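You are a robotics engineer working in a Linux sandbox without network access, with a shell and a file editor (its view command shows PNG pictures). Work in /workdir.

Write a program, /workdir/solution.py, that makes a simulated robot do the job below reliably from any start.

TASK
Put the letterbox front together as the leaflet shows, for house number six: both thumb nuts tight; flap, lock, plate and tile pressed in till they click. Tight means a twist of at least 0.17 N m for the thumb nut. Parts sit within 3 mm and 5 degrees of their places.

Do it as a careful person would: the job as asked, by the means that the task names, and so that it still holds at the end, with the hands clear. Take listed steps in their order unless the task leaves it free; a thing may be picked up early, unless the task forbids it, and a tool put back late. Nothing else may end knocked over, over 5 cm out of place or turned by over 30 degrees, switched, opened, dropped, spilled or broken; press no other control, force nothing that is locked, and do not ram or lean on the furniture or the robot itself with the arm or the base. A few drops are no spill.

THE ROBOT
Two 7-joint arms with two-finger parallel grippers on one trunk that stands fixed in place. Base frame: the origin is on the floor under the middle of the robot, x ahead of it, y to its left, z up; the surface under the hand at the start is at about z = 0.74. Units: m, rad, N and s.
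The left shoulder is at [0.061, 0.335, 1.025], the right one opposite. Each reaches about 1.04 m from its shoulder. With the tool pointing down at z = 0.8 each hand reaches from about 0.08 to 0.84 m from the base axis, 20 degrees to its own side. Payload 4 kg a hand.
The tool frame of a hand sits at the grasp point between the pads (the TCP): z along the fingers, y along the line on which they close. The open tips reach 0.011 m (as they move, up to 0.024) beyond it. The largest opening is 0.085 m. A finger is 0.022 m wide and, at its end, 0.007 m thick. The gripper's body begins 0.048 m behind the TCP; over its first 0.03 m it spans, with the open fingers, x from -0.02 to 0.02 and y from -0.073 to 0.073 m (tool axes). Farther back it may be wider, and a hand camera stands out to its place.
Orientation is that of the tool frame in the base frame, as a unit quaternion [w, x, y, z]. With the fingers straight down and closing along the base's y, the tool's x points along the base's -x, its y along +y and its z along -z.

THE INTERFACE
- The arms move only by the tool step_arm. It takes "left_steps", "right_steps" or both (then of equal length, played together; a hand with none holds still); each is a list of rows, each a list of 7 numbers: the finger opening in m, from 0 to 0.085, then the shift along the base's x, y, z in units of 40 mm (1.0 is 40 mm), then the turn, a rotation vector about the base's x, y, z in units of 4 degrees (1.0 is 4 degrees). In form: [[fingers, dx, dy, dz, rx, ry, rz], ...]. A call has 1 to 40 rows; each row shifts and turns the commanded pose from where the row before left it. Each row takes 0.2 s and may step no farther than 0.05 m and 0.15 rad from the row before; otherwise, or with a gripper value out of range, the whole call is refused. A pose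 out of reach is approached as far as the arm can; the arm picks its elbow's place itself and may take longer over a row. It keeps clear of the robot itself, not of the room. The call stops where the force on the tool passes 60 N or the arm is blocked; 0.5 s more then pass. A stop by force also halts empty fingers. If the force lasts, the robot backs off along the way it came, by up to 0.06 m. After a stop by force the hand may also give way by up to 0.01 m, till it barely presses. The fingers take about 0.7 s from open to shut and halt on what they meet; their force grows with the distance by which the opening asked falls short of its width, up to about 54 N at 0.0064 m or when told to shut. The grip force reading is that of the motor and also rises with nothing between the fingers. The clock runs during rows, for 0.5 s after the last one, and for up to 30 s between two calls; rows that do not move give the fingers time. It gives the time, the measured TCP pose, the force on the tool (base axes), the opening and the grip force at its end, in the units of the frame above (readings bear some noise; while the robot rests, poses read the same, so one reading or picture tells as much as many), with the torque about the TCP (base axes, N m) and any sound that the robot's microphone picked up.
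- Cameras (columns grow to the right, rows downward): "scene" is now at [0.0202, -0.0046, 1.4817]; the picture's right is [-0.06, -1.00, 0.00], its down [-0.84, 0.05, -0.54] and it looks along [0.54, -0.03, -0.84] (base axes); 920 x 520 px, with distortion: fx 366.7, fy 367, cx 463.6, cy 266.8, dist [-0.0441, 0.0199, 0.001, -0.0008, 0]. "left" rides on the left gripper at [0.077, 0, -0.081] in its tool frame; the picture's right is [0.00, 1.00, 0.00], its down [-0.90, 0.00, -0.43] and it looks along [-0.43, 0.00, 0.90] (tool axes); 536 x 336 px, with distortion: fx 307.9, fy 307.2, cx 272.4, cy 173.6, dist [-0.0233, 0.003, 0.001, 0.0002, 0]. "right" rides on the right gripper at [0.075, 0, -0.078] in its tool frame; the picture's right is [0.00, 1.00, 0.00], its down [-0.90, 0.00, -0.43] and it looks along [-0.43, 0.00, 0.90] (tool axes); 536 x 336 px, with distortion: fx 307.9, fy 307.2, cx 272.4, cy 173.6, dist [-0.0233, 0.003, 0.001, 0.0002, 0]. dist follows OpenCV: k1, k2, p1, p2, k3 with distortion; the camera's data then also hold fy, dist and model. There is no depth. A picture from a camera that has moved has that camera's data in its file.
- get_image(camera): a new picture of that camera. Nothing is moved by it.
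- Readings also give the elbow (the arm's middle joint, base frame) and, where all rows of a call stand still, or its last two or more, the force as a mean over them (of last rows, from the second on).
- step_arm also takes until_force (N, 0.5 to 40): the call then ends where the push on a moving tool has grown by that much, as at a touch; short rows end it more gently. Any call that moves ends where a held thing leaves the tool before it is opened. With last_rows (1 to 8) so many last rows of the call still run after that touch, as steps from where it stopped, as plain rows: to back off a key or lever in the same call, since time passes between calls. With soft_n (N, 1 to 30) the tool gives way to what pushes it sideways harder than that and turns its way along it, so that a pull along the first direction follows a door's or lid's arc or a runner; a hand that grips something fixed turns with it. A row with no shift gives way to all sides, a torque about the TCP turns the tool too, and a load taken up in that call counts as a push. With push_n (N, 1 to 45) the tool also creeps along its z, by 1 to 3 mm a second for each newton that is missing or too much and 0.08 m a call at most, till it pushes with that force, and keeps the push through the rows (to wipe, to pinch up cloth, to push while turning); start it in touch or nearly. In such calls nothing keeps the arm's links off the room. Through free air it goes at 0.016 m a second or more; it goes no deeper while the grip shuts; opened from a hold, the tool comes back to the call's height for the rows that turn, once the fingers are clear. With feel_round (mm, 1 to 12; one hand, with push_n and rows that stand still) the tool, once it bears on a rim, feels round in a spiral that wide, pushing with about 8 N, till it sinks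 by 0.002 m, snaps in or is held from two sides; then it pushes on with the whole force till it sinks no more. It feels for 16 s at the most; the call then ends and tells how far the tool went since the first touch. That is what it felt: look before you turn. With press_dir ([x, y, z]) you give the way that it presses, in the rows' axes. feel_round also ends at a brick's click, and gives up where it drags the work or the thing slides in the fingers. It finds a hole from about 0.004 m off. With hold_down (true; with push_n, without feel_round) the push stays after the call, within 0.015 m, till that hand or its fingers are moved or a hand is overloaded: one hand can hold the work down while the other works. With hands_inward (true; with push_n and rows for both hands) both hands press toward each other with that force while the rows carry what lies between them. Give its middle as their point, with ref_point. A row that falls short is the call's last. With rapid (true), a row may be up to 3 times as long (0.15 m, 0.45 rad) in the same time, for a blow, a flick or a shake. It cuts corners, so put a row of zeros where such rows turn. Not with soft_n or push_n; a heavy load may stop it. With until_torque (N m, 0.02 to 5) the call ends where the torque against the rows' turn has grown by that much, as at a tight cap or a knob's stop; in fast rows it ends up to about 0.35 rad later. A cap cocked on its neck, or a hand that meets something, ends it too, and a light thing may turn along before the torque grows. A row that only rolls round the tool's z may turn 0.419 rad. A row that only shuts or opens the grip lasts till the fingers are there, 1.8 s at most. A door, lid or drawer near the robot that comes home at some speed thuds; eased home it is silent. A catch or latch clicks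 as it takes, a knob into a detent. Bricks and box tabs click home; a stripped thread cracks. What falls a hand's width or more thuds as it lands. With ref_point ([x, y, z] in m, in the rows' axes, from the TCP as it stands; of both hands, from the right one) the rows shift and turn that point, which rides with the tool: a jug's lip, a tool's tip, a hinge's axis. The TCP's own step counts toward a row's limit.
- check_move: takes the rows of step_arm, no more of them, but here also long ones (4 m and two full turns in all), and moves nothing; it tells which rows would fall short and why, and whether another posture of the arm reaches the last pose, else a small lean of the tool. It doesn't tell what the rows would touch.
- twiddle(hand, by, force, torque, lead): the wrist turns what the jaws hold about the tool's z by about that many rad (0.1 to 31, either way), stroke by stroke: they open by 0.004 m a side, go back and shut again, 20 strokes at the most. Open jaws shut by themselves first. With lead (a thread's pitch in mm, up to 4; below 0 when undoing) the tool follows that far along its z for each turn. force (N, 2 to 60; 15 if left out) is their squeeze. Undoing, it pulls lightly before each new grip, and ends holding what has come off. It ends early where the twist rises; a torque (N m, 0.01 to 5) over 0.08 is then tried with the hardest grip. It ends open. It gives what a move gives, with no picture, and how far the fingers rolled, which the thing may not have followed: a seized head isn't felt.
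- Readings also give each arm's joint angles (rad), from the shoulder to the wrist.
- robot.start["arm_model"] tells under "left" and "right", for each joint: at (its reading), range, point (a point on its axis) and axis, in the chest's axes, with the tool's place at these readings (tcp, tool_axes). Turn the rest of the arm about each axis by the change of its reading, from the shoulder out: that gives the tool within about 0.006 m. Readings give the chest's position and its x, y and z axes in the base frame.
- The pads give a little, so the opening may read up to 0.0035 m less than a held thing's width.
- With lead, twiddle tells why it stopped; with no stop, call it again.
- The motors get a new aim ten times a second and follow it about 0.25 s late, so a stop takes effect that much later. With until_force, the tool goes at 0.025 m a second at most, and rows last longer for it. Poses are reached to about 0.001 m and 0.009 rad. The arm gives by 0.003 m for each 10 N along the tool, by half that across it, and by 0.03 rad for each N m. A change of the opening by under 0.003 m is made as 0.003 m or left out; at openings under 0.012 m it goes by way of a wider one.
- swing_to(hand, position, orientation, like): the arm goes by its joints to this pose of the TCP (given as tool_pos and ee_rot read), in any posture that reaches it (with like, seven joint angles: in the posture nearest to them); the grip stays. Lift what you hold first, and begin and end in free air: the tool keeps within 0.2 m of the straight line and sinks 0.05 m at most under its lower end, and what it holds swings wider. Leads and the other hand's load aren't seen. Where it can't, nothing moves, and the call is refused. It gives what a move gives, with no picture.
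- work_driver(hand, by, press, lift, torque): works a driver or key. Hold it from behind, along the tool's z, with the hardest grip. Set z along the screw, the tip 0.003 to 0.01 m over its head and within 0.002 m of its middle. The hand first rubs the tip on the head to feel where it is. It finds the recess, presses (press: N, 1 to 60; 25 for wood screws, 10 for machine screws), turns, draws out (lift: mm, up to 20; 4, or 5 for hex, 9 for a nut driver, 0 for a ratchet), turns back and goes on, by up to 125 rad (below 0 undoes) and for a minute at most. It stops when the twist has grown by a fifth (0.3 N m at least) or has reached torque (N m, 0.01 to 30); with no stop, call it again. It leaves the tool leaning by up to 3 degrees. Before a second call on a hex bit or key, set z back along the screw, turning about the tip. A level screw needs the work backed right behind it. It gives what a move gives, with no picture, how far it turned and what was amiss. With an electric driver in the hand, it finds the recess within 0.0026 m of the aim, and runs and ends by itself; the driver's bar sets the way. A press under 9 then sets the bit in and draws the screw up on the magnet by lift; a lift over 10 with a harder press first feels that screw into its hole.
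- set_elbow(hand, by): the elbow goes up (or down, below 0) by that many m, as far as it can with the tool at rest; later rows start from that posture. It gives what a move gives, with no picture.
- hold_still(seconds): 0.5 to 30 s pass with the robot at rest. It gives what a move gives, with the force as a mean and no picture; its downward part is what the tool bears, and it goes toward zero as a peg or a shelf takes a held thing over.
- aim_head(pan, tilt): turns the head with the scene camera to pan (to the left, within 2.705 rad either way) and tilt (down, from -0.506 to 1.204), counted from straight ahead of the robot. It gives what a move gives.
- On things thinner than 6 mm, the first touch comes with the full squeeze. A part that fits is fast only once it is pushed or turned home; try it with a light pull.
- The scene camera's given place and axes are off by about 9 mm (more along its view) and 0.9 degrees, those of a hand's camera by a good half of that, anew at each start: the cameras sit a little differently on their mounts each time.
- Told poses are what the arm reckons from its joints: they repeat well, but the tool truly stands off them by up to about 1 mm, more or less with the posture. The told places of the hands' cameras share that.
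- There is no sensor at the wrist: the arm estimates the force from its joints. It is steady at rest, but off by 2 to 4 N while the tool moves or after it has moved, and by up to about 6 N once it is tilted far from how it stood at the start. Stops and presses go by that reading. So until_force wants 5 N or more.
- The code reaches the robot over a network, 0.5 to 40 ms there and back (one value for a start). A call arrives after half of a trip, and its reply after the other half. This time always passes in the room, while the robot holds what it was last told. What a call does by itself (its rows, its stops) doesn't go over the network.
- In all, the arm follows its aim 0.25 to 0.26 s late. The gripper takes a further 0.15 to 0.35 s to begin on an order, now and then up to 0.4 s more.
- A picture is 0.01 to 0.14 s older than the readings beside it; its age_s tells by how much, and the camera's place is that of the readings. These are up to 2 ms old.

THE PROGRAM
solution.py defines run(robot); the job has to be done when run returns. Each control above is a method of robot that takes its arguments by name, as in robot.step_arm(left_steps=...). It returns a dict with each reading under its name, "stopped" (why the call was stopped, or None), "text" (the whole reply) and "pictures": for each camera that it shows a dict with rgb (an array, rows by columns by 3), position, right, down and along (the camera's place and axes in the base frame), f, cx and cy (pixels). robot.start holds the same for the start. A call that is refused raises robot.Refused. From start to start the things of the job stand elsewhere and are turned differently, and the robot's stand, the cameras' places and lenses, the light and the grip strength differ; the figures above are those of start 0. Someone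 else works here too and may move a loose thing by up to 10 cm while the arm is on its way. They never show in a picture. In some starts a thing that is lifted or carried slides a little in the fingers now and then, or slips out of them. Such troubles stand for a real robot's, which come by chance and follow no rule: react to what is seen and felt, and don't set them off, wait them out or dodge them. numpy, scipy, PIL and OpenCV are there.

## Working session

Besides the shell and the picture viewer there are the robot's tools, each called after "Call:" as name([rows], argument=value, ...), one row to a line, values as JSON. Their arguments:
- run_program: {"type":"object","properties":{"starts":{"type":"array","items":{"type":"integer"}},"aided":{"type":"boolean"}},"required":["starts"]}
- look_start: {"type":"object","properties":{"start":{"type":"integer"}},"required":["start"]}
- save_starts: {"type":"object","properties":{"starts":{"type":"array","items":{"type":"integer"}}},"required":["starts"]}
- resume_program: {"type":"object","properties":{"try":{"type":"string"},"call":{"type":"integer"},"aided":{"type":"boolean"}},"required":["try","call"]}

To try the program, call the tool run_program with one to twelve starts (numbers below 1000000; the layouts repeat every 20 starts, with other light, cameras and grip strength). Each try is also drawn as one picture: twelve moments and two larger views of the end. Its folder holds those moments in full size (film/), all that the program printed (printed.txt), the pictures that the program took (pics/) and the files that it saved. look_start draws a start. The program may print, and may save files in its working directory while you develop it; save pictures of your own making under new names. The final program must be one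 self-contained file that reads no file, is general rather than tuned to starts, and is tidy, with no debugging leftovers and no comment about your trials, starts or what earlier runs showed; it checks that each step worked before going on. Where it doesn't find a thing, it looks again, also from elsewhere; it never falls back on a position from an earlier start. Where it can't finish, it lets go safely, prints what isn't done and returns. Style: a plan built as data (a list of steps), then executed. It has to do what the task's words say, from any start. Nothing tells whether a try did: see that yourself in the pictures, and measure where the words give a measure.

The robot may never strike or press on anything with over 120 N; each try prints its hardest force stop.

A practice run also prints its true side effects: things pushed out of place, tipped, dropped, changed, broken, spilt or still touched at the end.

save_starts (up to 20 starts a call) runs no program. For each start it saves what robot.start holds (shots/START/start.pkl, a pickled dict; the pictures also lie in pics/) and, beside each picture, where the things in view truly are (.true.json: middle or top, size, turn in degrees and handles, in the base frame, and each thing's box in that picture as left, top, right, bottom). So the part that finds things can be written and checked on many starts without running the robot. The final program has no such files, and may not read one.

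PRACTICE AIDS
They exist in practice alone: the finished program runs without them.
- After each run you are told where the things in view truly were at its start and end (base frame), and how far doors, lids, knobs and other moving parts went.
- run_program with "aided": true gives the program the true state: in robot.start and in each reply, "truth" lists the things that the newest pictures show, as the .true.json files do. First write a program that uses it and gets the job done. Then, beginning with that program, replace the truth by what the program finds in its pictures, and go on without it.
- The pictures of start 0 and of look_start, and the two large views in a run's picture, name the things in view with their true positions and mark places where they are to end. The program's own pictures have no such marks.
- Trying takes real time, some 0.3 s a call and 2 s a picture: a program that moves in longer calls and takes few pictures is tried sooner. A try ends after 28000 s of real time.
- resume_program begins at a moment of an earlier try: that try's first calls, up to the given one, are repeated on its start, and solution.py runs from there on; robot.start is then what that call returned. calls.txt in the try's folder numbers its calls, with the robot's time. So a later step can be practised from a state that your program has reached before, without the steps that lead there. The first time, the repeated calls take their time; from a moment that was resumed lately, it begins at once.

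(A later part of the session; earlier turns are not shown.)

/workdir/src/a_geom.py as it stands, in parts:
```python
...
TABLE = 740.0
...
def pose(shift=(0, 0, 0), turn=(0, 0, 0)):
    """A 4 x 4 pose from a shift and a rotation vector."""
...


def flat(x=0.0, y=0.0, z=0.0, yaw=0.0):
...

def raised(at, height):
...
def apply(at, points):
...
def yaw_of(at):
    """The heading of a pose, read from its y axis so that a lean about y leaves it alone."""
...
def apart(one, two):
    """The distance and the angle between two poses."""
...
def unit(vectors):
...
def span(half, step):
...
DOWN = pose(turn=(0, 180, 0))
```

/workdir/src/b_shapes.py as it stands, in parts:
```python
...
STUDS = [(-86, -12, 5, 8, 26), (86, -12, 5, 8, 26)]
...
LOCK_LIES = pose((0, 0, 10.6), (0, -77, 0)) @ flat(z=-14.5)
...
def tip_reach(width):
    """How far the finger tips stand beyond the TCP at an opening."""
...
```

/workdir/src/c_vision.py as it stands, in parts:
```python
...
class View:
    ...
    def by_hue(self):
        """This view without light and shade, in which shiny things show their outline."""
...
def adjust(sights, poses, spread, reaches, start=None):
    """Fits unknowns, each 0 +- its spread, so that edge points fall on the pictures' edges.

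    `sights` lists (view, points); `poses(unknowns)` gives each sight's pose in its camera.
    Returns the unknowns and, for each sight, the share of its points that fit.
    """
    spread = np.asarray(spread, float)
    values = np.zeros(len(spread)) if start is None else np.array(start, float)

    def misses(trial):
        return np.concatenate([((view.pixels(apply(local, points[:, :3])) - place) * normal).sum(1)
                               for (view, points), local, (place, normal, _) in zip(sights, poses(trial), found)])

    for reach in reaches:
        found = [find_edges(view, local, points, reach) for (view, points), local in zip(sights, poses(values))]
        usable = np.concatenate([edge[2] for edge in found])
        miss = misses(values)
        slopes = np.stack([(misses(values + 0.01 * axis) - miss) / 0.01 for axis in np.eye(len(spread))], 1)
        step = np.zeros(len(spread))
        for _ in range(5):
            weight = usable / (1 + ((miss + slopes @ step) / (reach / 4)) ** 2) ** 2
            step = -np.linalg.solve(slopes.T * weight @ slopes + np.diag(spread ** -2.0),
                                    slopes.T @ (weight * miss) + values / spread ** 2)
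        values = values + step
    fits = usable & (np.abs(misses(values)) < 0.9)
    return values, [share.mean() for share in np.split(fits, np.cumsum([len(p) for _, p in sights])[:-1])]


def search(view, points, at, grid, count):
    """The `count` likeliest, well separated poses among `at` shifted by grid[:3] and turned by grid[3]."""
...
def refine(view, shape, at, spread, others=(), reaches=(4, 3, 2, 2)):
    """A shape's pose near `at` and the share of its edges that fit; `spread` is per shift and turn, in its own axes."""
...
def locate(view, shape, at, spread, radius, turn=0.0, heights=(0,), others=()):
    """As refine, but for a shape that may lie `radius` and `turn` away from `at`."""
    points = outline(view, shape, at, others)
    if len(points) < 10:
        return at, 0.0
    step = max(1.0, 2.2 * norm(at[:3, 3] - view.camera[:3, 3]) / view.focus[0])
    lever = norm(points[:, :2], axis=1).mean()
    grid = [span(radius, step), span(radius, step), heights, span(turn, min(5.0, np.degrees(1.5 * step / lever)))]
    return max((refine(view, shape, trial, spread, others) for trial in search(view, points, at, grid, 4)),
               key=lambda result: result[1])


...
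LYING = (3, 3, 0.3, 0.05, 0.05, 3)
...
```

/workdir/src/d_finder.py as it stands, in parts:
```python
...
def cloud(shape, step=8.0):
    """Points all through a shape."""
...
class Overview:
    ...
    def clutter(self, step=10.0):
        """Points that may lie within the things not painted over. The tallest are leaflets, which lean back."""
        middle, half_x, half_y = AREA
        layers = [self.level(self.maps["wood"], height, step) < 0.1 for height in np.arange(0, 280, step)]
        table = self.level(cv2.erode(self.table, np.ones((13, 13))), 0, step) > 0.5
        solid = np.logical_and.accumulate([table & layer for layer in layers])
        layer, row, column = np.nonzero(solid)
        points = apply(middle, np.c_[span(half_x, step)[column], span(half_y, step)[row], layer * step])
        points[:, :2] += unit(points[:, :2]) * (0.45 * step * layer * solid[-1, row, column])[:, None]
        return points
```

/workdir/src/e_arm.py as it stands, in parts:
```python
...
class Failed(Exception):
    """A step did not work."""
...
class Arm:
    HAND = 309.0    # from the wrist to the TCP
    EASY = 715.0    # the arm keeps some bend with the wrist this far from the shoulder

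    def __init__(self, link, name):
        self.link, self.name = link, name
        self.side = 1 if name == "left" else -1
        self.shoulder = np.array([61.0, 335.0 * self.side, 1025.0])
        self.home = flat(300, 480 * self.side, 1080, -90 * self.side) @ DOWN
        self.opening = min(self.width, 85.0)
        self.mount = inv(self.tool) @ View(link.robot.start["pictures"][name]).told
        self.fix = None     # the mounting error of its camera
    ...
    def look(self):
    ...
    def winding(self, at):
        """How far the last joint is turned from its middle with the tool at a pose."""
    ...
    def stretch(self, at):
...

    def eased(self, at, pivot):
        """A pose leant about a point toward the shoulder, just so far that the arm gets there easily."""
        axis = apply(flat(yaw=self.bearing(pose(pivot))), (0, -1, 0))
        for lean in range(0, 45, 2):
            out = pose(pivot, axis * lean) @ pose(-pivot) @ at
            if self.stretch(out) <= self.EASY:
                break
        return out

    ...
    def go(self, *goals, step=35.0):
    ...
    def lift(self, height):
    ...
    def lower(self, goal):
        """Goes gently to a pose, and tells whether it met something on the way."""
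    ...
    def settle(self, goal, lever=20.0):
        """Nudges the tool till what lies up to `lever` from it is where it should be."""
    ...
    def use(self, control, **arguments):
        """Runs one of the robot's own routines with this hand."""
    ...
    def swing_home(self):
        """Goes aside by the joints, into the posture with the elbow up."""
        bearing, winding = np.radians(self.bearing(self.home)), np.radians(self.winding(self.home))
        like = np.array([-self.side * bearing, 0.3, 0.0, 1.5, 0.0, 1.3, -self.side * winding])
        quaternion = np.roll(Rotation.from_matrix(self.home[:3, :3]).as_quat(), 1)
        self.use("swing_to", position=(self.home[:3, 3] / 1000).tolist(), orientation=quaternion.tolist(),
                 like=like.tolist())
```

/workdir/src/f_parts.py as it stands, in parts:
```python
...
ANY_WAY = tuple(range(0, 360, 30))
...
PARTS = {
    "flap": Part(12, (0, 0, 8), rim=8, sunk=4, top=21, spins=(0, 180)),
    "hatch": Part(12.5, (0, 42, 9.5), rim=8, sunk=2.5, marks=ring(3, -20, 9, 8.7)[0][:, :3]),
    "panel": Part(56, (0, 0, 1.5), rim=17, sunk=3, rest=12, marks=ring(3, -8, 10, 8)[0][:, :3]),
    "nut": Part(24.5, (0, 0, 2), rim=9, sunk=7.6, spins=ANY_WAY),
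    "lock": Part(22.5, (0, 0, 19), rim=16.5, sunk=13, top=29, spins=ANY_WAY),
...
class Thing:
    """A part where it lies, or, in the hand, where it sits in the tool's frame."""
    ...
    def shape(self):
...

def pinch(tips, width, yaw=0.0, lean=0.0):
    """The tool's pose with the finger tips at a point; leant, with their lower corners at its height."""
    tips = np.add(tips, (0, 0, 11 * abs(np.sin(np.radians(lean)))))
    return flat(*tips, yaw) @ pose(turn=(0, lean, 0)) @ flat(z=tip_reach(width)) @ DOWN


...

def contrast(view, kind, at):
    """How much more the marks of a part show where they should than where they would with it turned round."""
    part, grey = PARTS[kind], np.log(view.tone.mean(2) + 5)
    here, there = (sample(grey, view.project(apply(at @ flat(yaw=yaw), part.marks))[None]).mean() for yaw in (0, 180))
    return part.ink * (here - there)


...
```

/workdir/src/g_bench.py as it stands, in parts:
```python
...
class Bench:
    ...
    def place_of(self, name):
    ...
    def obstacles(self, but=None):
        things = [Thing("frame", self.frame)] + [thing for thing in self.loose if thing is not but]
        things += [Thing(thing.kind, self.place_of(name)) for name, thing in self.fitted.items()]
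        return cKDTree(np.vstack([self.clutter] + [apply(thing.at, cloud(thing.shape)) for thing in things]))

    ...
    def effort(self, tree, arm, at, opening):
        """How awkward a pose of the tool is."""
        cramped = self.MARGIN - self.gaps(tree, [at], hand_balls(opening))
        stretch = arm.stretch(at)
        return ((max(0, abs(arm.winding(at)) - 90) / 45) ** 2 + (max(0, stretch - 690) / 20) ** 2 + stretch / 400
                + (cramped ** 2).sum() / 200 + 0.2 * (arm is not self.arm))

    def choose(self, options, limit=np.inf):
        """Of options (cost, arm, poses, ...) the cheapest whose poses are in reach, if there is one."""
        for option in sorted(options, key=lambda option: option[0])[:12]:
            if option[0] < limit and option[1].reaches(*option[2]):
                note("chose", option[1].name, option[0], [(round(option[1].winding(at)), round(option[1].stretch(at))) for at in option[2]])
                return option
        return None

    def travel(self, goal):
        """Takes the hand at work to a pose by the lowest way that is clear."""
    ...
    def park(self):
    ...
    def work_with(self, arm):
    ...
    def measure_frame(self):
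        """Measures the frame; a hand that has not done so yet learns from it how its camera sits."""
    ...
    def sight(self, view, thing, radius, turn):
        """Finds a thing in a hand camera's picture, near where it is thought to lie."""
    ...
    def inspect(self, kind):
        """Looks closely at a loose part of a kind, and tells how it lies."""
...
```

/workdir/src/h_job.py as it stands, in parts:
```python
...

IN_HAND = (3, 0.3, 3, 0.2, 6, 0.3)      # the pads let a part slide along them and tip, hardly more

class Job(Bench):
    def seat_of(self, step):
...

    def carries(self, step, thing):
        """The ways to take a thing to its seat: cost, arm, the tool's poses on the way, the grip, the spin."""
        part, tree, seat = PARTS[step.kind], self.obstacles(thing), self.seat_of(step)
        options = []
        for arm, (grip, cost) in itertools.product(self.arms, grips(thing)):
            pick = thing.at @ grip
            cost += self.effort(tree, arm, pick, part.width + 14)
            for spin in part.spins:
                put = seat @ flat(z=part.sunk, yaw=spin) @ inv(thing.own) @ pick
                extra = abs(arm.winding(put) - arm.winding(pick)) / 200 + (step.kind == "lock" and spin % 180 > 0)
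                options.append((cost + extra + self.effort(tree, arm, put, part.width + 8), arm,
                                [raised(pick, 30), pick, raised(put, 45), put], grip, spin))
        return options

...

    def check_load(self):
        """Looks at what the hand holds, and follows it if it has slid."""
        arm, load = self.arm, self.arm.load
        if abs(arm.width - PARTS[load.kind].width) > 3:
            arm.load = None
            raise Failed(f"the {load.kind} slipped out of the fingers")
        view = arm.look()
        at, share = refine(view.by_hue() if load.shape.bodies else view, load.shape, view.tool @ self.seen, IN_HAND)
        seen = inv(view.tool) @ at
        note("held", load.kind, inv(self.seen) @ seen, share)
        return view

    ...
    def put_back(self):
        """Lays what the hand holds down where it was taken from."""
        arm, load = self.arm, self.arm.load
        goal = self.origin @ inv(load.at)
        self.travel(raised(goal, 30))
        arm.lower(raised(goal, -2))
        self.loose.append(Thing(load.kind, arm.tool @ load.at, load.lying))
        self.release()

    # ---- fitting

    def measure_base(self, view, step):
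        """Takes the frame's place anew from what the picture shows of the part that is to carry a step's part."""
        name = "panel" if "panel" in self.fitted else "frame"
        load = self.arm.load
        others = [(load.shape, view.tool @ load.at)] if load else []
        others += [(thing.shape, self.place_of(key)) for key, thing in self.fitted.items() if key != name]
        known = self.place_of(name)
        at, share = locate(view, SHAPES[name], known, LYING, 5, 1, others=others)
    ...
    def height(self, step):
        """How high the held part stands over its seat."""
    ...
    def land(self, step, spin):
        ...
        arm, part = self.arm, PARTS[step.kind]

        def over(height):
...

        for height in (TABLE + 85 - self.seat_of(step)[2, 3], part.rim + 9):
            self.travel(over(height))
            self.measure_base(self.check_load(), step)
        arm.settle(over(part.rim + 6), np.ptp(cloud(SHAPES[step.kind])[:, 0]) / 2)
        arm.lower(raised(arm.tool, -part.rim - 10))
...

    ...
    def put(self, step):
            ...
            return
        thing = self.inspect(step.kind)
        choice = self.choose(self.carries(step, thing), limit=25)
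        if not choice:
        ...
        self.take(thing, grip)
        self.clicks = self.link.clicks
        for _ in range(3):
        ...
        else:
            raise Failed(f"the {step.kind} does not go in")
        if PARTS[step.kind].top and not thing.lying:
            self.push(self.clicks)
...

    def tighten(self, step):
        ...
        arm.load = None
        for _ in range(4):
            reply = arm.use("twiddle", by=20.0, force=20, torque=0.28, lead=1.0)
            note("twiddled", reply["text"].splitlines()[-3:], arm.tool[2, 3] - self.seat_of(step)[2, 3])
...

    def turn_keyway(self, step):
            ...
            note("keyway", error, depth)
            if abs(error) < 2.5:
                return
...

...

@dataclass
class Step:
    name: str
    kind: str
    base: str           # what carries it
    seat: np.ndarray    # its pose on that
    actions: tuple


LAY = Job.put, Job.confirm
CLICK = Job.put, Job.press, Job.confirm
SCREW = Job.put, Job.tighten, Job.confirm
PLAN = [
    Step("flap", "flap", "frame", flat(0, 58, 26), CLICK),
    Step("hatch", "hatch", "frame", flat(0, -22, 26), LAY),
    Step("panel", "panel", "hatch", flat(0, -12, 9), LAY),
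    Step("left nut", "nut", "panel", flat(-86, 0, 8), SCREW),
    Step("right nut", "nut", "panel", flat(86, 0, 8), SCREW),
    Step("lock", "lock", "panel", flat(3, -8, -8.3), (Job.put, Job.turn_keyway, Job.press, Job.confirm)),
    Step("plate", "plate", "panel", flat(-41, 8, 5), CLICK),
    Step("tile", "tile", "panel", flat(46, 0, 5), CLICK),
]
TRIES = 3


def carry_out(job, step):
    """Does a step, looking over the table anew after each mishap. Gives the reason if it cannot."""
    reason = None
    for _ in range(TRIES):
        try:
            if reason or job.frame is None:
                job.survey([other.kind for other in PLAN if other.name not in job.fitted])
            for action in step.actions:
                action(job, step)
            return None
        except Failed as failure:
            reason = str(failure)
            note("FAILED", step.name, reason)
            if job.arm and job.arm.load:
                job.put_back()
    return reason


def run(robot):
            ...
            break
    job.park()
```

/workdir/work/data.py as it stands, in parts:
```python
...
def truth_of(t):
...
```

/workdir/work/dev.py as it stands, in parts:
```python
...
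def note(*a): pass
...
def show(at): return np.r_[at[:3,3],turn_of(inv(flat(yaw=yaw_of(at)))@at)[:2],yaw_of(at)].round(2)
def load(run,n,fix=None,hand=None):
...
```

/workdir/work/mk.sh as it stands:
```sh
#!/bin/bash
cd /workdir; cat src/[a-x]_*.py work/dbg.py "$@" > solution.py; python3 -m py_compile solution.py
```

```bash
cd /workdir && python3 - <<'EOF'
import re
def sub(f,a,b,n=1):
    s=open(f).read(); assert s.count(a)>=1,(f,a); assert n==0 or s.count(a)==n,(f,a,s.count(a)); open(f,'w').write(s.replace(a,b))

# vision: prefer the nearest of equally good fits
sub('src/c_vision.py','''    return max((refine(view, shape, trial, spread, others) for trial in search(view, points, at, grid, 4)),
               key=lambda result: result[1])
''','''    return max((refine(view, shape, trial, spread, others) for trial in [at] + search(view, points, at, grid, 4)),
               key=lambda result: result[1] - 0.03 * apart(result[0], at)[0] / radius)
''')

# finder: beyond the table's edge nothing may be laid
sub('src/d_finder.py','''        """Points that may lie within the things not painted over. The tallest are leaflets, which lean back."""''',
'''        """Points that may lie within the things not painted over, and points beyond the table's edge.

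        The tallest things are leaflets, which lean back.
        """''')
sub('src/d_finder.py','''        return points
''','''        row, column = np.nonzero(~table)
        return np.vstack([points, apply(middle, np.c_[span(half_x, step)[column], span(half_y, step)[row], 0 * row - 12])])
''')

sub('src/e_arm.py','''    HAND = 309.0    # from the wrist to the TCP
    EASY = 715.0    # the arm keeps some bend with the wrist this far from the shoulder
''','''    UPPER, FORE, HAND = 421.0, 314.0, 309.0     # from the shoulder to the elbow, the wrist and the TCP
    EASY = 715.0                                # the elbow keeps some bend with the wrist this far out
''')
sub('src/e_arm.py','''    def eased(self, at, pivot):''','''    def bend(self, at):
        """How far the wrist is bent inward with the tool at a pose and the elbow up; at 0 it flips over."""
        way = apply(at, (0, 0, -self.HAND)) - self.shoulder
        far = norm(way)
        dip = np.arccos(np.clip((self.FORE ** 2 + far ** 2 - self.UPPER ** 2) / (2 * self.FORE * far), -1, 1))
        return np.degrees(np.arctan2(-at[2, 2], unit(way[:2]) @ at[:2, 2]) - dip + np.arcsin(way[2] / far))

    def eased(self, at, pivot):''')
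sub('src/e_arm.py','''        """Goes aside by the joints, into the posture with the elbow up."""''','''        """Goes aside by the joints, into the posture with the elbow up, or else straight."""''')
sub('src/e_arm.py','''        self.use("swing_to", position=(self.home[:3, 3] / 1000).tolist(), orientation=quaternion.tolist(),
                 like=like.tolist())
''','''        try:
            self.use("swing_to", position=(self.home[:3, 3] / 1000).tolist(), orientation=quaternion.tolist(),
                     like=like.tolist())
        except Failed:
            self.go(self.home)
''')

s=open('src/f_parts.py').read()
a=s.index('def pinch('); b=s.index('def contrast(')
s=s[:a]+'''@dataclass
class Grip:
    at: np.ndarray      # the tool's pose in the thing's frame
    width: float
    cost: float = 0.0


def pinch(tips, width, yaw=0.0, lean=0.0):
    """The tool's pose with the finger tips at a point; leant, with their lower corners at its height."""
    tips = np.add(tips, (0, 0, 11 * abs(np.sin(np.radians(lean)))))
    return flat(*tips, yaw) @ pose(turn=(0, lean, 0)) @ flat(z=tip_reach(width)) @ DOWN


def pinches(tips, width, yaws, leans=(0,)):
    return [Grip(pinch(tips, width, yaw, lean), width, abs(lean) / 4) for yaw in yaws for lean in leans]


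def grips(thing):
    """The ways to take a thing so that it can be fitted."""
    part = PARTS[thing.kind]
    if thing.lying:
        head, back = apply(LOCK_LIES, (0, 0, 22.5)), flat(z=tip_reach(part.width) - 4) @ DOWN
        return [Grip(flat(*head, yaw) @ pose(turn=(0, lean, 0)) @ back, part.width, cost)
                for yaw, lean, cost in ((180, 45, 0), (180, 55, 0.3), (180, 35, 0.5), (0, -30, 2))]
    if len(part.spins) > 2:
        return pinches(part.tips, part.width, part.spins)
    return pinches(part.tips, part.width, (0, 180), (0, -8, 8, -16, 16))


def handles(thing):
    """The ways to take a thing so that it can be slid over the table."""
    if thing.kind == "frame":
        return pinches((0, -78.5, 14), 25, (0, 180)) + [
            grip for x in (-112.5, 112.5) for grip in pinches((x, -22, 14), 25, (90, 270))]
    if thing.lying:
        return pinches((apply(LOCK_LIES, (0, 0, 22.5))[0], 0, 5), PARTS["lock"].width, (0, 180), (0, -20, 20))
    if thing.kind == "hatch":
        return grips(thing) + [grip for x, y, across, low, _ in STUDS
                               for grip in pinches((x, y, low + 2), across, ANY_WAY, (0, -15, 15, -30, 30))]
    part = PARTS[thing.kind]
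    return pinches(part.tips, part.width, ANY_WAY if len(part.spins) > 2 else (0, 180), (0, -15, 15, -30, 30))


'''+s[b:]
open('src/f_parts.py','w').write(s)

sub('src/g_bench.py','''        things = [Thing("frame", self.frame)] + [thing for thing in self.loose if thing is not but]
        things += [Thing(thing.kind, self.place_of(name)) for name, thing in self.fitted.items()]
''','''        things = [thing for thing in self.loose if thing is not but]
        if but is None or but.kind != "frame":
            things += [Thing("frame", self.frame)]
            things += [Thing(thing.kind, self.place_of(name)) for name, thing in self.fitted.items()]
''')
sub('src/g_bench.py','''        stretch = arm.stretch(at)
        return ((max(0, abs(arm.winding(at)) - 90) / 45) ** 2 + (max(0, stretch - 690) / 20) ** 2 + stretch / 400
                + (cramped ** 2).sum() / 200 + 0.2 * (arm is not self.arm))
''','''        stretch = arm.stretch(at)
        strains = (abs(arm.winding(at)) - 90) / 45, (stretch - 690) / 15, (abs(arm.bend(at) - 58) - 40) / 4
        return ((np.maximum(strains, 0) ** 2).sum() + stretch / 400 + (cramped ** 2).sum() / 200
                + 0.2 * (arm is not self.arm))
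''')
sub('src/g_bench.py','''[(round(option[1].winding(at)), round(option[1].stretch(at))) for at in option[2]])''','''[(round(option[1].winding(at)), round(option[1].stretch(at)), round(option[1].bend(at))) for at in option[2]])''')

s=open('src/h_job.py').read()
a=s.index('    def carries('); b=s.index('    def check_load(')
s=s[:a]+'''    def carries(self, tree, step, thing):
        """The ways to take a thing to its seat: cost, arm, the tool's poses on the way, the grip, the spin."""
        part, seat = PARTS[step.kind], self.seat_of(step)
        options = []
        for arm, grip in itertools.product(self.arms, grips(thing)):
            pick = thing.at @ grip.at
            cost = grip.cost + self.effort(tree, arm, pick, grip.width + 14)
            for spin in part.spins if cost < HARD else ():
                put = seat @ flat(z=part.sunk, yaw=spin) @ inv(thing.own) @ pick
                extra = abs(arm.winding(put) - arm.winding(pick)) / 200 + (step.kind == "lock" and spin % 180 > 0)
                options.append((cost + extra + self.effort(tree, arm, put, grip.width + 8), arm,
                                [raised(pick, 30), pick, raised(put, 45), put], grip, spin))
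        return options

    def grasp(self, thing, grip):
        arm = self.arm
        arm.opening = min(85.0, grip.width + 14)
        self.travel(raised(thing.at @ grip.at, 28))
        before = thing.at
        self.sight(arm.look(), thing, 8, 4)
        if thing.kind == "nut":
            thing.at = flat(*thing.at[:3, 3], yaw_of(before))
        goal = thing.at @ grip.at
        arm.go(raised(goal, 22))
        if arm.lower(goal):
            raise Failed(f"the fingers met something over the {thing.kind}")
        arm.settle(goal)
        arm.grip(0)
        if abs(arm.width - grip.width) > 2.5:
            raise Failed(f"the fingers did not close on the {thing.kind}")

    def slide(self, thing, trouble, distances, turns):
        """Slides a thing over free table to the nearest place where `trouble(its pose)` is small, if there is one."""
        tree, points = self.obstacles(thing), cloud(thing.shape, 15)
        room = min(15.0, tree.query(apply(thing.at, points))[0].min() - 2)
        starts = [(grip.cost + self.effort(tree, arm, thing.at @ grip.at, grip.width + 14), arm, grip)
                  for arm, grip in itertools.product(self.arms, handles(thing))]
        for distance in distances:
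            options = []
            for heading, turn in itertools.product(ANY_WAY if distance else (0,), turns):
                shift = apply(flat(yaw=heading), (distance, 0, 0))
                way = [pose(shift * part) @ thing.at @ flat(yaw=turn * part) for part in np.linspace(0, 1, 9)]
                if tree.query(np.vstack([apply(at, points) for at in way]), distance_upper_bound=20)[0].min() < room:
                    continue
                later = trouble(way[-1])
                for cost, arm, grip in sorted(starts, key=lambda start: start[0])[:8] if later < AWKWARD else ():
                    poses = [at @ grip.at for at in way[::4]]
                    if abs(arm.winding(poses[0]) + turn) < 180:
                        options.append((later + cost + self.effort(tree, arm, poses[-1], grip.width + 14), arm, poses,
                                        grip, way[-1]))
            choice = self.choose(options, HARD)
            if choice:
                _, arm, poses, grip, target = choice
                self.work_with(arm)
                self.grasp(thing, grip)
                arm.go(*(raised(at, 1) for at in poses[1:]), step=12)
                arm.grip(grip.width + 14)
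                arm.lift(45)
                thing.at = target
                return True
        return False

    def draw_frame_near(self, step):
        """Slides the frame a little, if a hand could not stand upright over each of the studs."""
        def trouble(frame):
            places = [frame @ flat(x, -34, 73) @ DOWN for x in (-86, 86)]
            return AWKWARD + max(min(arm.stretch(at) for arm in self.arms) for at in places) - 720

        if not self.fitted and trouble(self.frame) > AWKWARD:
            thing = Thing("frame", self.frame)
            if self.slide(thing, trouble, (20, 30, 40), (0,)):
                self.frame = thing.at
                self.measure_frame()

    def fetch(self, step):
        """Takes a step's part up, after sliding it to a better place if need be, and gives the spin to fit it with."""
        thing = self.inspect(step.kind)
        tree = self.obstacles(thing)

        def trouble(at):
            options = self.carries(tree, step, Thing(thing.kind, at, thing.lying))
            return min((option[0] for option in options), default=HARD)

        note("direct", trouble(thing.at))
        turns = (0,) if thing.kind == "nut" else range(-150, 151, 30) if thing.lying else (0, -30, 30)
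        if trouble(thing.at) > AWKWARD and self.slide(thing, trouble, range(0, 241, 60), turns):
            thing = self.inspect(step.kind)
        choice = self.choose(self.carries(tree, step, thing), HARD)
        if not choice:
            raise Failed(f"no hand can take the {step.kind} to its place")
        _, arm, _, grip, spin = choice
        self.work_with(arm)
        self.grasp(thing, grip)
        view = arm.look()
        view = view.by_hue() if thing.shape.bodies else view
        if thing.lying:
            thing.at = flat(*thing.at[:3, 3], yaw_of(view.tool @ inv(grip.at)))
        at, share = refine(view, thing.shape, thing.at, LYING[:5] + (0.1,) if thing.lying else LYING)
        note("gripped", thing.kind, at, share, "offset", inv(view.tool @ inv(grip.at)) @ at)
        seen, share = refine(view, thing.shape, at, IN_HAND)
        note("gripped free", inv(at) @ seen, share)
        self.loose.remove(thing)
        arm.load = Thing(thing.kind, inv(view.tool) @ at, thing.lying)
        self.origin, self.seen = at, inv(view.tool) @ seen
        arm.lift(30)
        self.check_load()
        return spin

'''+s[b:]
s=s.replace('''IN_HAND = (3, 0.3''','''AWKWARD, HARD = 14.0, 40.0              # efforts that are worth avoiding, and that are too great
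IN_HAND = (3, 0.3''')
a=s.index('        thing = self.inspect(step.kind)\n        choice = self.choose(self.carries(step'); b=s.index('        self.clicks = self.link.clicks')
s=s[:a]+'''        spin = self.fetch(step)
        arm = self.arm
'''+s[b:]
s=s.replace("if PARTS[step.kind].top and not thing.lying:","if PARTS[step.kind].top and not arm.load.lying:")
s=s.replace('''        for height in (TABLE + 85 - self.seat_of(step)[2, 3], part.rim + 9):
            self.travel(over(height))
            self.measure_base(self.check_load(), step)
''','''        high = over(TABLE + 85 - self.seat_of(step)[2, 3])
        if step.base == "panel":
            for goal in (lambda: high, lambda: over(part.rim + 9)):
                self.travel(goal())
                self.measure_base(self.check_load(), step)
        else:
            ahead = pose(65 * unit(high[:3, 0] * (1, 1, 0))) @ high
            self.travel(arm.eased(ahead, ahead[:3, 3]))
            self.measure_base(self.check_load(), step)
            self.travel(over(part.rim + 9))
            self.check_load()
''')
s=s.replace('''        for _ in range(4):
            reply = arm.use("twiddle"''','''        for _ in range(5):
            reply = arm.use("twiddle"''')
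s=s.replace("if abs(error) < 2.5:","if abs(error) < 1.6:")
s=s.replace('''Step("flap", "flap", "frame", flat(0, 58, 26), CLICK),''','''Step("flap", "flap", "frame", flat(0, 58, 26), (Job.draw_frame_near,) + CLICK),''')
s=s.replace('''            if job.arm and job.arm.load:
                job.put_back()
''','''            job.let_go()
''')
s=s.replace('''    # ---- fitting
''','''    def let_go(self):
        """Frees the hand at work after a mishap."""
        arm = self.arm
        try:
            if arm and arm.load:
                self.put_back()
            elif arm and arm.opening == 0:
                arm.grip(arm.width + 10)
        except Failed:
            arm.load = None
            arm.grip(arm.width + 10)

    # ---- fitting
''')
s=s.replace('''            break
    job.park()
''','''            break
    try:
        job.park()
    except Failed as failure:
        print(f"The hands are not parked ({failure}).")
''')
open('src/h_job.py','w').write(s)
EOF
cat > work/t12.py <<'EOF'
# offline planning on all layouts with the true places
exec(open('/workdir/work/data.py').read())
import time
class R:
    class Refused(Exception): pass
Arm.reaches=lambda self,*g: all(self.stretch(a)<734 for a in g)
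def fake_grasp(self,thing,grip): print('      slide by',self.arm.name,'grip',show(grip.at@DOWN),grip.width)
Job.grasp=fake_grasp
for f in ('go','grip','lift'): setattr(Arm,f,lambda *a,**k:None)
Job.park=lambda s:None; Job.measure_frame=lambda s:None
for n in map(int,sys.argv[1:]) if sys.argv[1:] else range(20):
    r=R(); r.start=pickle.load(open(f'/workdir/shots/{n}/start.pkl','rb'))
    t=json.load(open(glob.glob(f'/workdir/shots/{n}/pics/*scene*.true.json')[0])); t=truth_of(t if isinstance(t,list) else t.get('things',t))
    job=Job(r)
    if 'frame' not in t: print(n,'no frame'); continue
    job.frame=t['frame'][0]
    job.loose=[Thing(k,at,k=='lock') for k in t if k in PARTS for at in t[k]]
    t0=time.time(); f0=job.frame; job.draw_frame_near(None); out=[]
    if job.frame is not f0: print('      frame moved',show(f0),show(job.frame))
    for step in PLAN:
        thing=next((x for x in job.loose if x.kind==step.kind),None)
        if thing is not None:
            tree=job.obstacles(thing)
            def trouble(at): return min((o[0] for o in job.carries(tree,step,Thing(thing.kind,at,thing.lying))),default=HARD)
            c=trouble(thing.at); s='%s %.1f'%(step.kind,c)
            if c>AWKWARD:
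                a0=thing.at
                turns = (0,) if thing.kind == "nut" else range(-150, 151, 30) if thing.lying else (0, -30, 30)
                ok=job.slide(thing,trouble,range(0,241,60),turns); s+='->%.1f'%trouble(thing.at); print('      ',step.kind,ok,show(a0),show(thing.at))
            o=job.choose(job.carries(tree,step,thing),HARD); s+=o[1].name[0] if o else '!!'; out.append(s)
            job.loose.remove(thing)
        job.fitted[step.name]=Thing(step.kind,inv(job.frame)@job.seat_of(step))
    print(n,' '.join(out),'%.1fs'%(time.time()-t0))
EOF
python3 work/t12.py
```

```text
0 flap 8.1r hatch 6.6l panel 7.7l nut 5.2r nut 4.7r lock 4.6r plate 9.6r tile 8.0r 0.3s
      slide by right grip [-7.79  0.   28.9   0.   -0.   -0.  ] 22.5
       lock True [ 637. -223.  740.    0.    0.  151.] [ 637. -223.  740.    0.    0.  -89.]
1 flap 8.7r hatch 7.6l panel 8.6l nut 4.6r nut 5.2r lock 19.7->4.6l plate 10.5r tile 7.5r 0.4s
2 flap 7.9r hatch 6.5l panel 7.4l nut 5.0l nut 5.6l lock 5.6r plate 9.7r tile 7.4r 0.3s
      slide by right grip [-7.79  0.   28.9   0.   -0.   -0.  ] 22.5
       lock True [ 601. -170.  740.    0.    0. -160.] [ 601. -170.  740.    0.    0.  110.]
3 flap 8.4r hatch 7.5l panel 7.8l nut 5.5r nut 4.9r lock 40.0->5.1r plate 8.1r tile 7.8l 0.4s
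4 flap 8.1l hatch 6.7l panel 7.3l nut 5.1l nut 5.2r lock 4.3l plate 8.5r tile 13.6l 0.3s
5 flap 7.8l hatch 6.2l panel 8.8l nut 5.0l nut 4.7r lock 4.7l plate 10.1l tile 7.6r 0.3s
      slide by left grip [112.5  -22.    37.74   0.    -0.    90.  ] 25
      frame moved [661. -31. 740.   0.   0. 145.] [626.36 -51.   740.     0.     0.   145.  ]
       hatch False [ 905.  142.  740.    0.    0. -118.] [ 905.  142.  740.    0.    0. -118.]
      slide by left grip [ -7.79   0.    28.9    0.    -0.   180.  ] 22.5
       lock True [ 520. -131.  740.    0.    0. -134.] [ 520. -131.  740.    0.    0.   16.]
6 flap 8.5l hatch 40.0->40.0!! panel 8.5l nut 8.0r nut 5.0l lock 14.7->5.3l plate 9.4r tile 8.4r 0.8s
7 flap 9.2r hatch 6.9l panel 7.8r nut 4.8l nut 5.3l lock 5.3r plate 8.1r tile 8.0r 0.2s
8 flap 8.7l hatch 6.7l panel 8.3r nut 5.0r nut 5.4l lock 7.6r plate 8.3r tile 7.6r 0.2s
      slide by left grip [-7.79  0.   28.9   0.   -0.   -0.  ] 22.5
       lock True [ 339. -249.  740.    0.    0.   56.] [ 339. -249.  740.    0.    0.   86.]
9 flap 7.8l hatch 6.6l panel 7.8l nut 5.0r nut 4.9l lock 34.7->4.1r plate 7.6l tile 7.1l 0.4s
10 flap 8.0r hatch 6.5l panel 7.5l nut 5.0r nut 4.8r lock 4.6l plate 8.8r tile 7.2r 0.3s
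11 flap 8.8r hatch 5.8l panel 10.4l nut 4.6r nut 4.8r lock 3.8r plate 7.8l tile 8.9l 0.3s
      slide by right grip [-7.79  0.   28.9   0.   -0.   -0.  ] 22.5
       lock True [ 647. -125.  740.    0.    0.  180.] [ 647. -125.  740.    0.    0.  -90.]
12 flap 8.4l hatch 6.7l panel 7.4l nut 5.6l nut 4.9r lock 40.0->5.0l plate 8.9r tile 7.5r 0.4s
      slide by right grip [ -7.79   0.    28.9    0.    -0.   180.  ] 22.5
       lock True [ 461. -152.  740.    0.    0.   73.] [ 461. -152.  740.    0.    0.  103.]
13 flap 7.7l hatch 6.2l panel 9.6r nut 4.7l nut 5.2l lock 23.5->4.6r plate 8.5l tile 6.6r 0.4s
      slide by right grip [  0.     0.    28.81   0.    -0.   180.  ] 24
       plate True [646. -75. 740.   0.   0.  87.] [646. -75. 740.   0.   0. 117.]
14 flap 8.3r hatch 6.8l panel 7.6l nut 5.4l nut 4.7r lock 4.0r plate 15.0->13.2r tile 7.2r 0.3s
15 flap 8.2r hatch 6.3l panel 8.0r nut 4.8l nut 4.4r lock 8.5l plate 9.0l tile 7.1r 0.2s
16 flap 8.4l hatch 7.0l panel 7.9l nut 5.1r nut 5.0r lock 5.0r plate 8.3r tile 8.0r 0.3s
17 flap 8.2r hatch 5.9l panel 8.8l nut 4.7r nut 7.0r lock 4.6l plate 9.0r tile 9.3l 0.3s
18 flap 8.2l hatch 6.7l panel 7.9l nut 5.3l nut 4.7r lock 11.3r plate 10.8l tile 8.0r 0.2s
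19 flap 8.2l hatch 6.1l panel 9.2l nut 4.4l nut 4.7r lock 4.3r plate 8.5r tile 7.8l 0.3s
```

```bash
cd /workdir && cat > work/t13.py <<'EOF'
src=open('/workdir/work/t12.py').read().split('for n in map')[0]; exec(src)
n=6
r=R(); r.start=pickle.load(open(f'/workdir/shots/{n}/start.pkl','rb'))
t=json.load(open(glob.glob(f'/workdir/shots/{n}/pics/*scene*.true.json')[0])); raw=t if isinstance(t,list) else t.get('things',t); t=truth_of(raw)
for x in raw: print(x['name'],np.array(x['centre'])*1000,x['yaw'])
job=Job(r); job.frame=t['frame'][0]; job.loose=[Thing(k,at,k=='lock') for k in t if k in PARTS for at in t[k]]
job.draw_frame_near(None)
job.loose=[x for x in job.loose if x.kind!='flap']
thing=[x for x in job.loose if x.kind=='hatch'][0]; tree=job.obstacles(thing); step=PLAN[1]
st=sorted([(g.cost+job.effort(tree,a,thing.at@g.at,g.width+14),a.name,show(thing.at@g.at@DOWN),a.stretch(thing.at@g.at),a.winding(thing.at@g.at)) for a in job.arms for g in handles(thing)],key=lambda x:x[0])
for s in st[:6]: print(s)
pts=cloud(thing.shape,15)
for d in (60,120,180,240):
  for h in range(120,241,30):
    row=[]
    for turn in (-60,-30,0,30,60):
        sh=apply(flat(yaw=h),(d,0,0)); way=[pose(sh*p)@thing.at@flat(yaw=turn*p) for p in np.linspace(0,1,9)]
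        room=tree.query(np.vstack([apply(at,pts) for at in way]))[0].min()
        c=min((o[0] for o in job.carries(tree,step,Thing('hatch',way[-1]))),default=99)
        row.append('%3.0f/%4.1f'%(room,c))
    print(d,h,row)
EOF
python3 work/t13.py
```

```text
letterbox frame [661. -31. 757.] 145.0
letterbox hatch [905. 142. 753.] -118.0
face panel [741. 263. 756.] -122.0
slot flap [501.  92. 750.] 41.0
thumb nut [435. -44. 750.] -165.0
thumb nut [ 382. -129.  750.] -154.0
lock barrel [ 520. -131.  751.] -134.0
mail plate [ 540. -257.  747.] -32.0
number tile [ 657. -297.  747.] 37.0
      slide by left grip [112.5  -22.    37.74   0.    -0.    90.  ] 25
(np.float64(9.180489464219093), 'left', array([843.35,  77.38, 776.46,  -0.  ,  30.  , 152.  ]), np.float64(672.1957856876372), np.float64(-9.773775286481452))
(np.float64(9.20537332115799), 'left', array([ 841.94,   71.28,  776.46,    0.  ,   30.  , -178.  ]), np.float64(682.1493284631963), np.float64(20.659790281572157))
(np.float64(11.579726251427402), 'left', array([841.94,  71.28, 776.46,  -0.  , -30.  ,   2.  ]), np.float64(682.1493284631962), np.float64(-159.34020971842787))
(np.float64(12.175087952090976), 'left', array([847.62,  81.96, 776.46,  -0.  ,  30.  , 122.  ]), np.float64(715.4840151991585), np.float64(-40.16810153816894))
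(np.float64(12.358883109544516), 'left', array([843.35,  77.38, 776.46,   0.  , -30.  , -28.  ]), np.float64(672.1957856876372), np.float64(170.2262247135186))
(np.float64(12.577864731516176), 'left', array([ 922.69,  223.14,  776.46,    0.  ,   30.  , -178.  ]), np.float64(717.1864340333079), np.float64(9.396178231170893))
60 120 ['  7/24.5', ' 30/99.0', ' 65/99.0', ' 21/99.0', '  6/99.0']
60 150 ['  5/17.5', ' 23/99.0', ' 57/99.0', ' 14/99.0', '  5/99.0']
60 180 ['  9/18.1', ' 38/99.0', ' 66/99.0', ' 23/99.0', '  7/99.0']
60 210 [' 30/26.7', ' 54/99.0', ' 60/99.0', ' 45/99.0', ' 29/99.0']
60 240 [' 60/99.0', ' 49/99.0', ' 55/99.0', ' 55/99.0', ' 59/99.0']
120 120 ['  2/10.5', '  4/25.4', ' 15/99.0', '  3/99.0', '  2/88.8']
120 150 ['  1/ 8.9', '  3/13.1', '  3/39.3', '  2/99.0', '  1/41.0']
120 180 ['  3/ 9.0', '  7/14.7', ' 16/43.3', '  3/60.4', '  2/36.8']
120 210 [' 14/12.2', '  2/33.2', '  6/99.0', '  4/99.0', '  9/55.5']
120 240 ['  4/37.2', '  2/99.0', '  1/99.0', ' 17/99.0', ' 49/99.0']
180 120 ['  2/ 9.0', '  2/11.0', '  3/32.5', '  3/99.0', '  2/48.0']
180 150 ['  2/12.0', '  2/ 9.3', '  2/12.5', '  1/19.5', '  1/20.7']
180 180 ['  3/ 7.4', '  4/ 7.9', '  2/14.0', '  1/15.3', '  1/12.5']
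180 210 ['  0/13.6', '  0/10.5', '  1/21.5', '  1/47.4', '  1/31.0']
180 240 ['  0/13.7', '  1/20.4', '  1/99.0', '  1/99.0', '  2/99.0']
240 120 ['  1/20.5', '  1/16.9', '  1/21.1', '  1/37.9', '  3/32.1']
240 150 ['  1/20.7', '  1/21.3', '  1/21.0', '  1/20.8', '  1/21.2']
240 180 ['  2/ 6.0', '  1/ 6.2', '  1/ 6.4', '  1/ 7.1', '  1/15.7']
240 210 ['  1/17.8', '  0/27.6', '  1/21.2', '  0/20.6', '  0/17.4']
240 240 ['  0/10.9', '  1/10.1', '  1/20.6', '  0/99.0', '  1/94.8']
```

View /workdir/runs/015_start26/film.png

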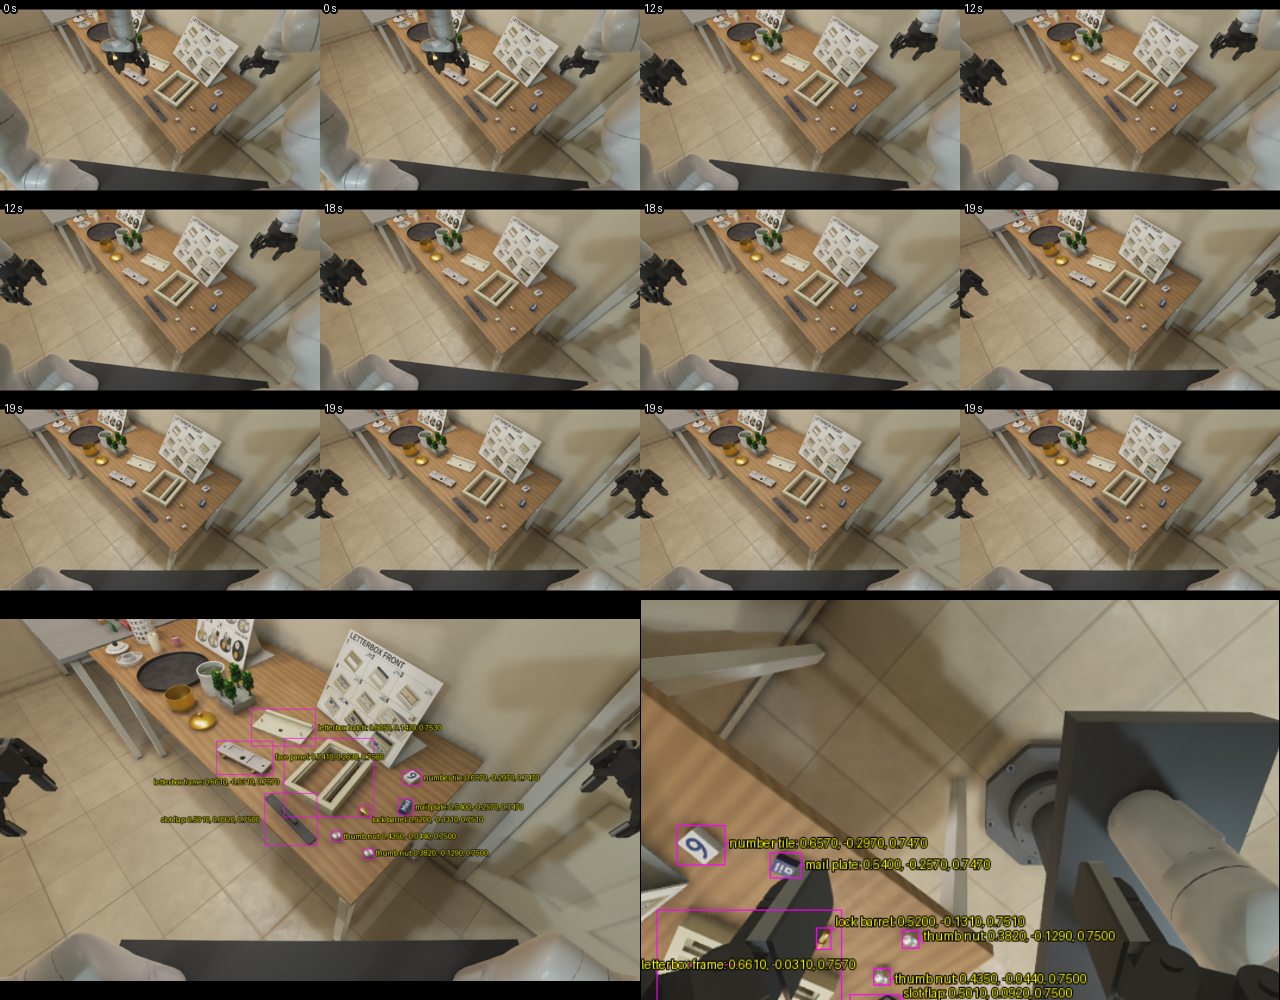

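```bash
cd /workdir && python3 - <<'EOF'
s=open('src/h_job.py').read()
a=s.index('    def slide('); b=s.index('    def draw_frame_near(')
s=s[:a]+'''    def shift(self, thing, trouble, distances, turns):
        """Moves a thing to the nearest free place on the table where `trouble(its pose)` is small, if there is one."""
        tree, points = self.obstacles(thing), cloud(thing.shape, 15)

        def room(poses):
            return tree.query(np.vstack([apply(at, points) for at in poses]), distance_upper_bound=30)[0].min()

        needed = min(15.0, room([thing.at]) - 2)
        starts = sorted(((grip.cost + self.effort(tree, arm, thing.at @ grip.at, grip.width + 14), arm, grip)
                         for arm, grip in itertools.product(self.arms, handles(thing))), key=lambda start: start[0])
        for distance in distances:
            options = []
            for heading, turn in itertools.product(ANY_WAY if distance else (0,), turns):
                ahead = apply(flat(yaw=heading), (distance, 0, 0))
                way = [pose(ahead * part) @ thing.at @ flat(yaw=turn * part) for part in np.linspace(0, 1, 9)]
                later = trouble(way[-1]) if room(way[-1:]) > needed else HARD
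                hops = (1, 50) if later < AWKWARD - 3 else ()
                hop = next((hop for hop in hops if room([raised(at, hop) for at in way]) > needed), None)
                for cost, arm, grip in starts[:8] if hop else ():
                    poses = [raised(at, hop) @ grip.at for at in way[::4]] + [way[-1] @ grip.at]
                    if abs(arm.winding(poses[0]) + turn) < 180:
                        cost += later + hop / 10 + self.effort(tree, arm, poses[-1], grip.width + 14)
                        options.append((cost, arm, poses, grip, way[-1]))
            choice = self.choose(options, HARD)
            if choice:
                _, arm, poses, grip, target = choice
                self.work_with(arm)
                self.grasp(thing, grip)
                arm.go(*poses[:-1], step=12)
                arm.lower(poses[-1])
                arm.grip(grip.width + 14)
                arm.lift(45)
                thing.at = target
                return True
        return False

'''+s[b:]
s=s.replace('self.slide(','self.shift(').replace('AWKWARD, HARD = 14.0','AWKWARD, HARD = 16.0')
s=s.replace('''            return AWKWARD + max(min(arm.stretch(at) for arm in self.arms) for at in places) - 720''','''            return AWKWARD + max(min(arm.stretch(at) for arm in self.arms) for at in places) - 724''')
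s=s.replace("range(-150, 151, 30) if thing.lying else (0, -30, 30)","range(-150, 151, 30)")
s=s.replace("after sliding it to","after moving it to")
open('src/h_job.py','w').write(s)
s=open('src/f_parts.py').read().replace("so that it can be slid over the table","so that it can be moved about on the table"); open('src/f_parts.py','w').write(s)
s=open('work/t12.py').read().replace('job.slide','job.shift').replace("range(-150, 151, 30) if thing.lying else (0, -30, 30)","range(-150, 151, 30)").replace("'lift')","'lift','lower')"); open('work/t12.py','w').write(s)
EOF
python3 work/t12.py 1 6 9 14 18; bash work/mk.sh
```

```text
      slide by right grip [-7.79  0.   28.9   0.   -0.   -0.  ] 22.5
       lock True [ 637. -223.  740.    0.    0.  151.] [ 637. -223.  740.    0.    0.  -89.]
1 flap 8.7r hatch 7.6l panel 8.6l nut 4.6r nut 5.2r lock 19.7->4.6l plate 10.5r tile 7.5r 0.3s
      slide by left grip [112.5  -22.    37.74   0.    -0.    90.  ] 25
      frame moved [661. -31. 740.   0.   0. 145.] [626.36 -51.   740.     0.     0.   145.  ]
      slide by left grip [ 92.05 -22.48  36.46   0.    30.   -60.  ] 5
       hatch True [ 905.  142.  740.    0.    0. -118.] [845. 142. 740.   0.   0. 152.]
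6 flap 8.5l hatch 40.0->11.4l panel 8.5l nut 8.0r nut 5.0l lock 14.7l plate 9.4r tile 8.4r 0.5s
      slide by left grip [-7.79  0.   28.9   0.   -0.   -0.  ] 22.5
       lock True [ 339. -249.  740.    0.    0.   56.] [ 339. -249.  740.    0.    0.   86.]
9 flap 7.8l hatch 6.6l panel 7.8l nut 5.0r nut 4.9l lock 34.7->4.1r plate 7.6l tile 7.1l 0.3s
14 flap 8.3r hatch 6.8l panel 7.6l nut 5.4l nut 4.7r lock 4.0r plate 15.0r tile 7.6r 0.2s
18 flap 8.2l hatch 6.7l panel 7.9l nut 5.3l nut 4.7r lock 11.3r plate 10.8l tile 8.0r 0.2s
```

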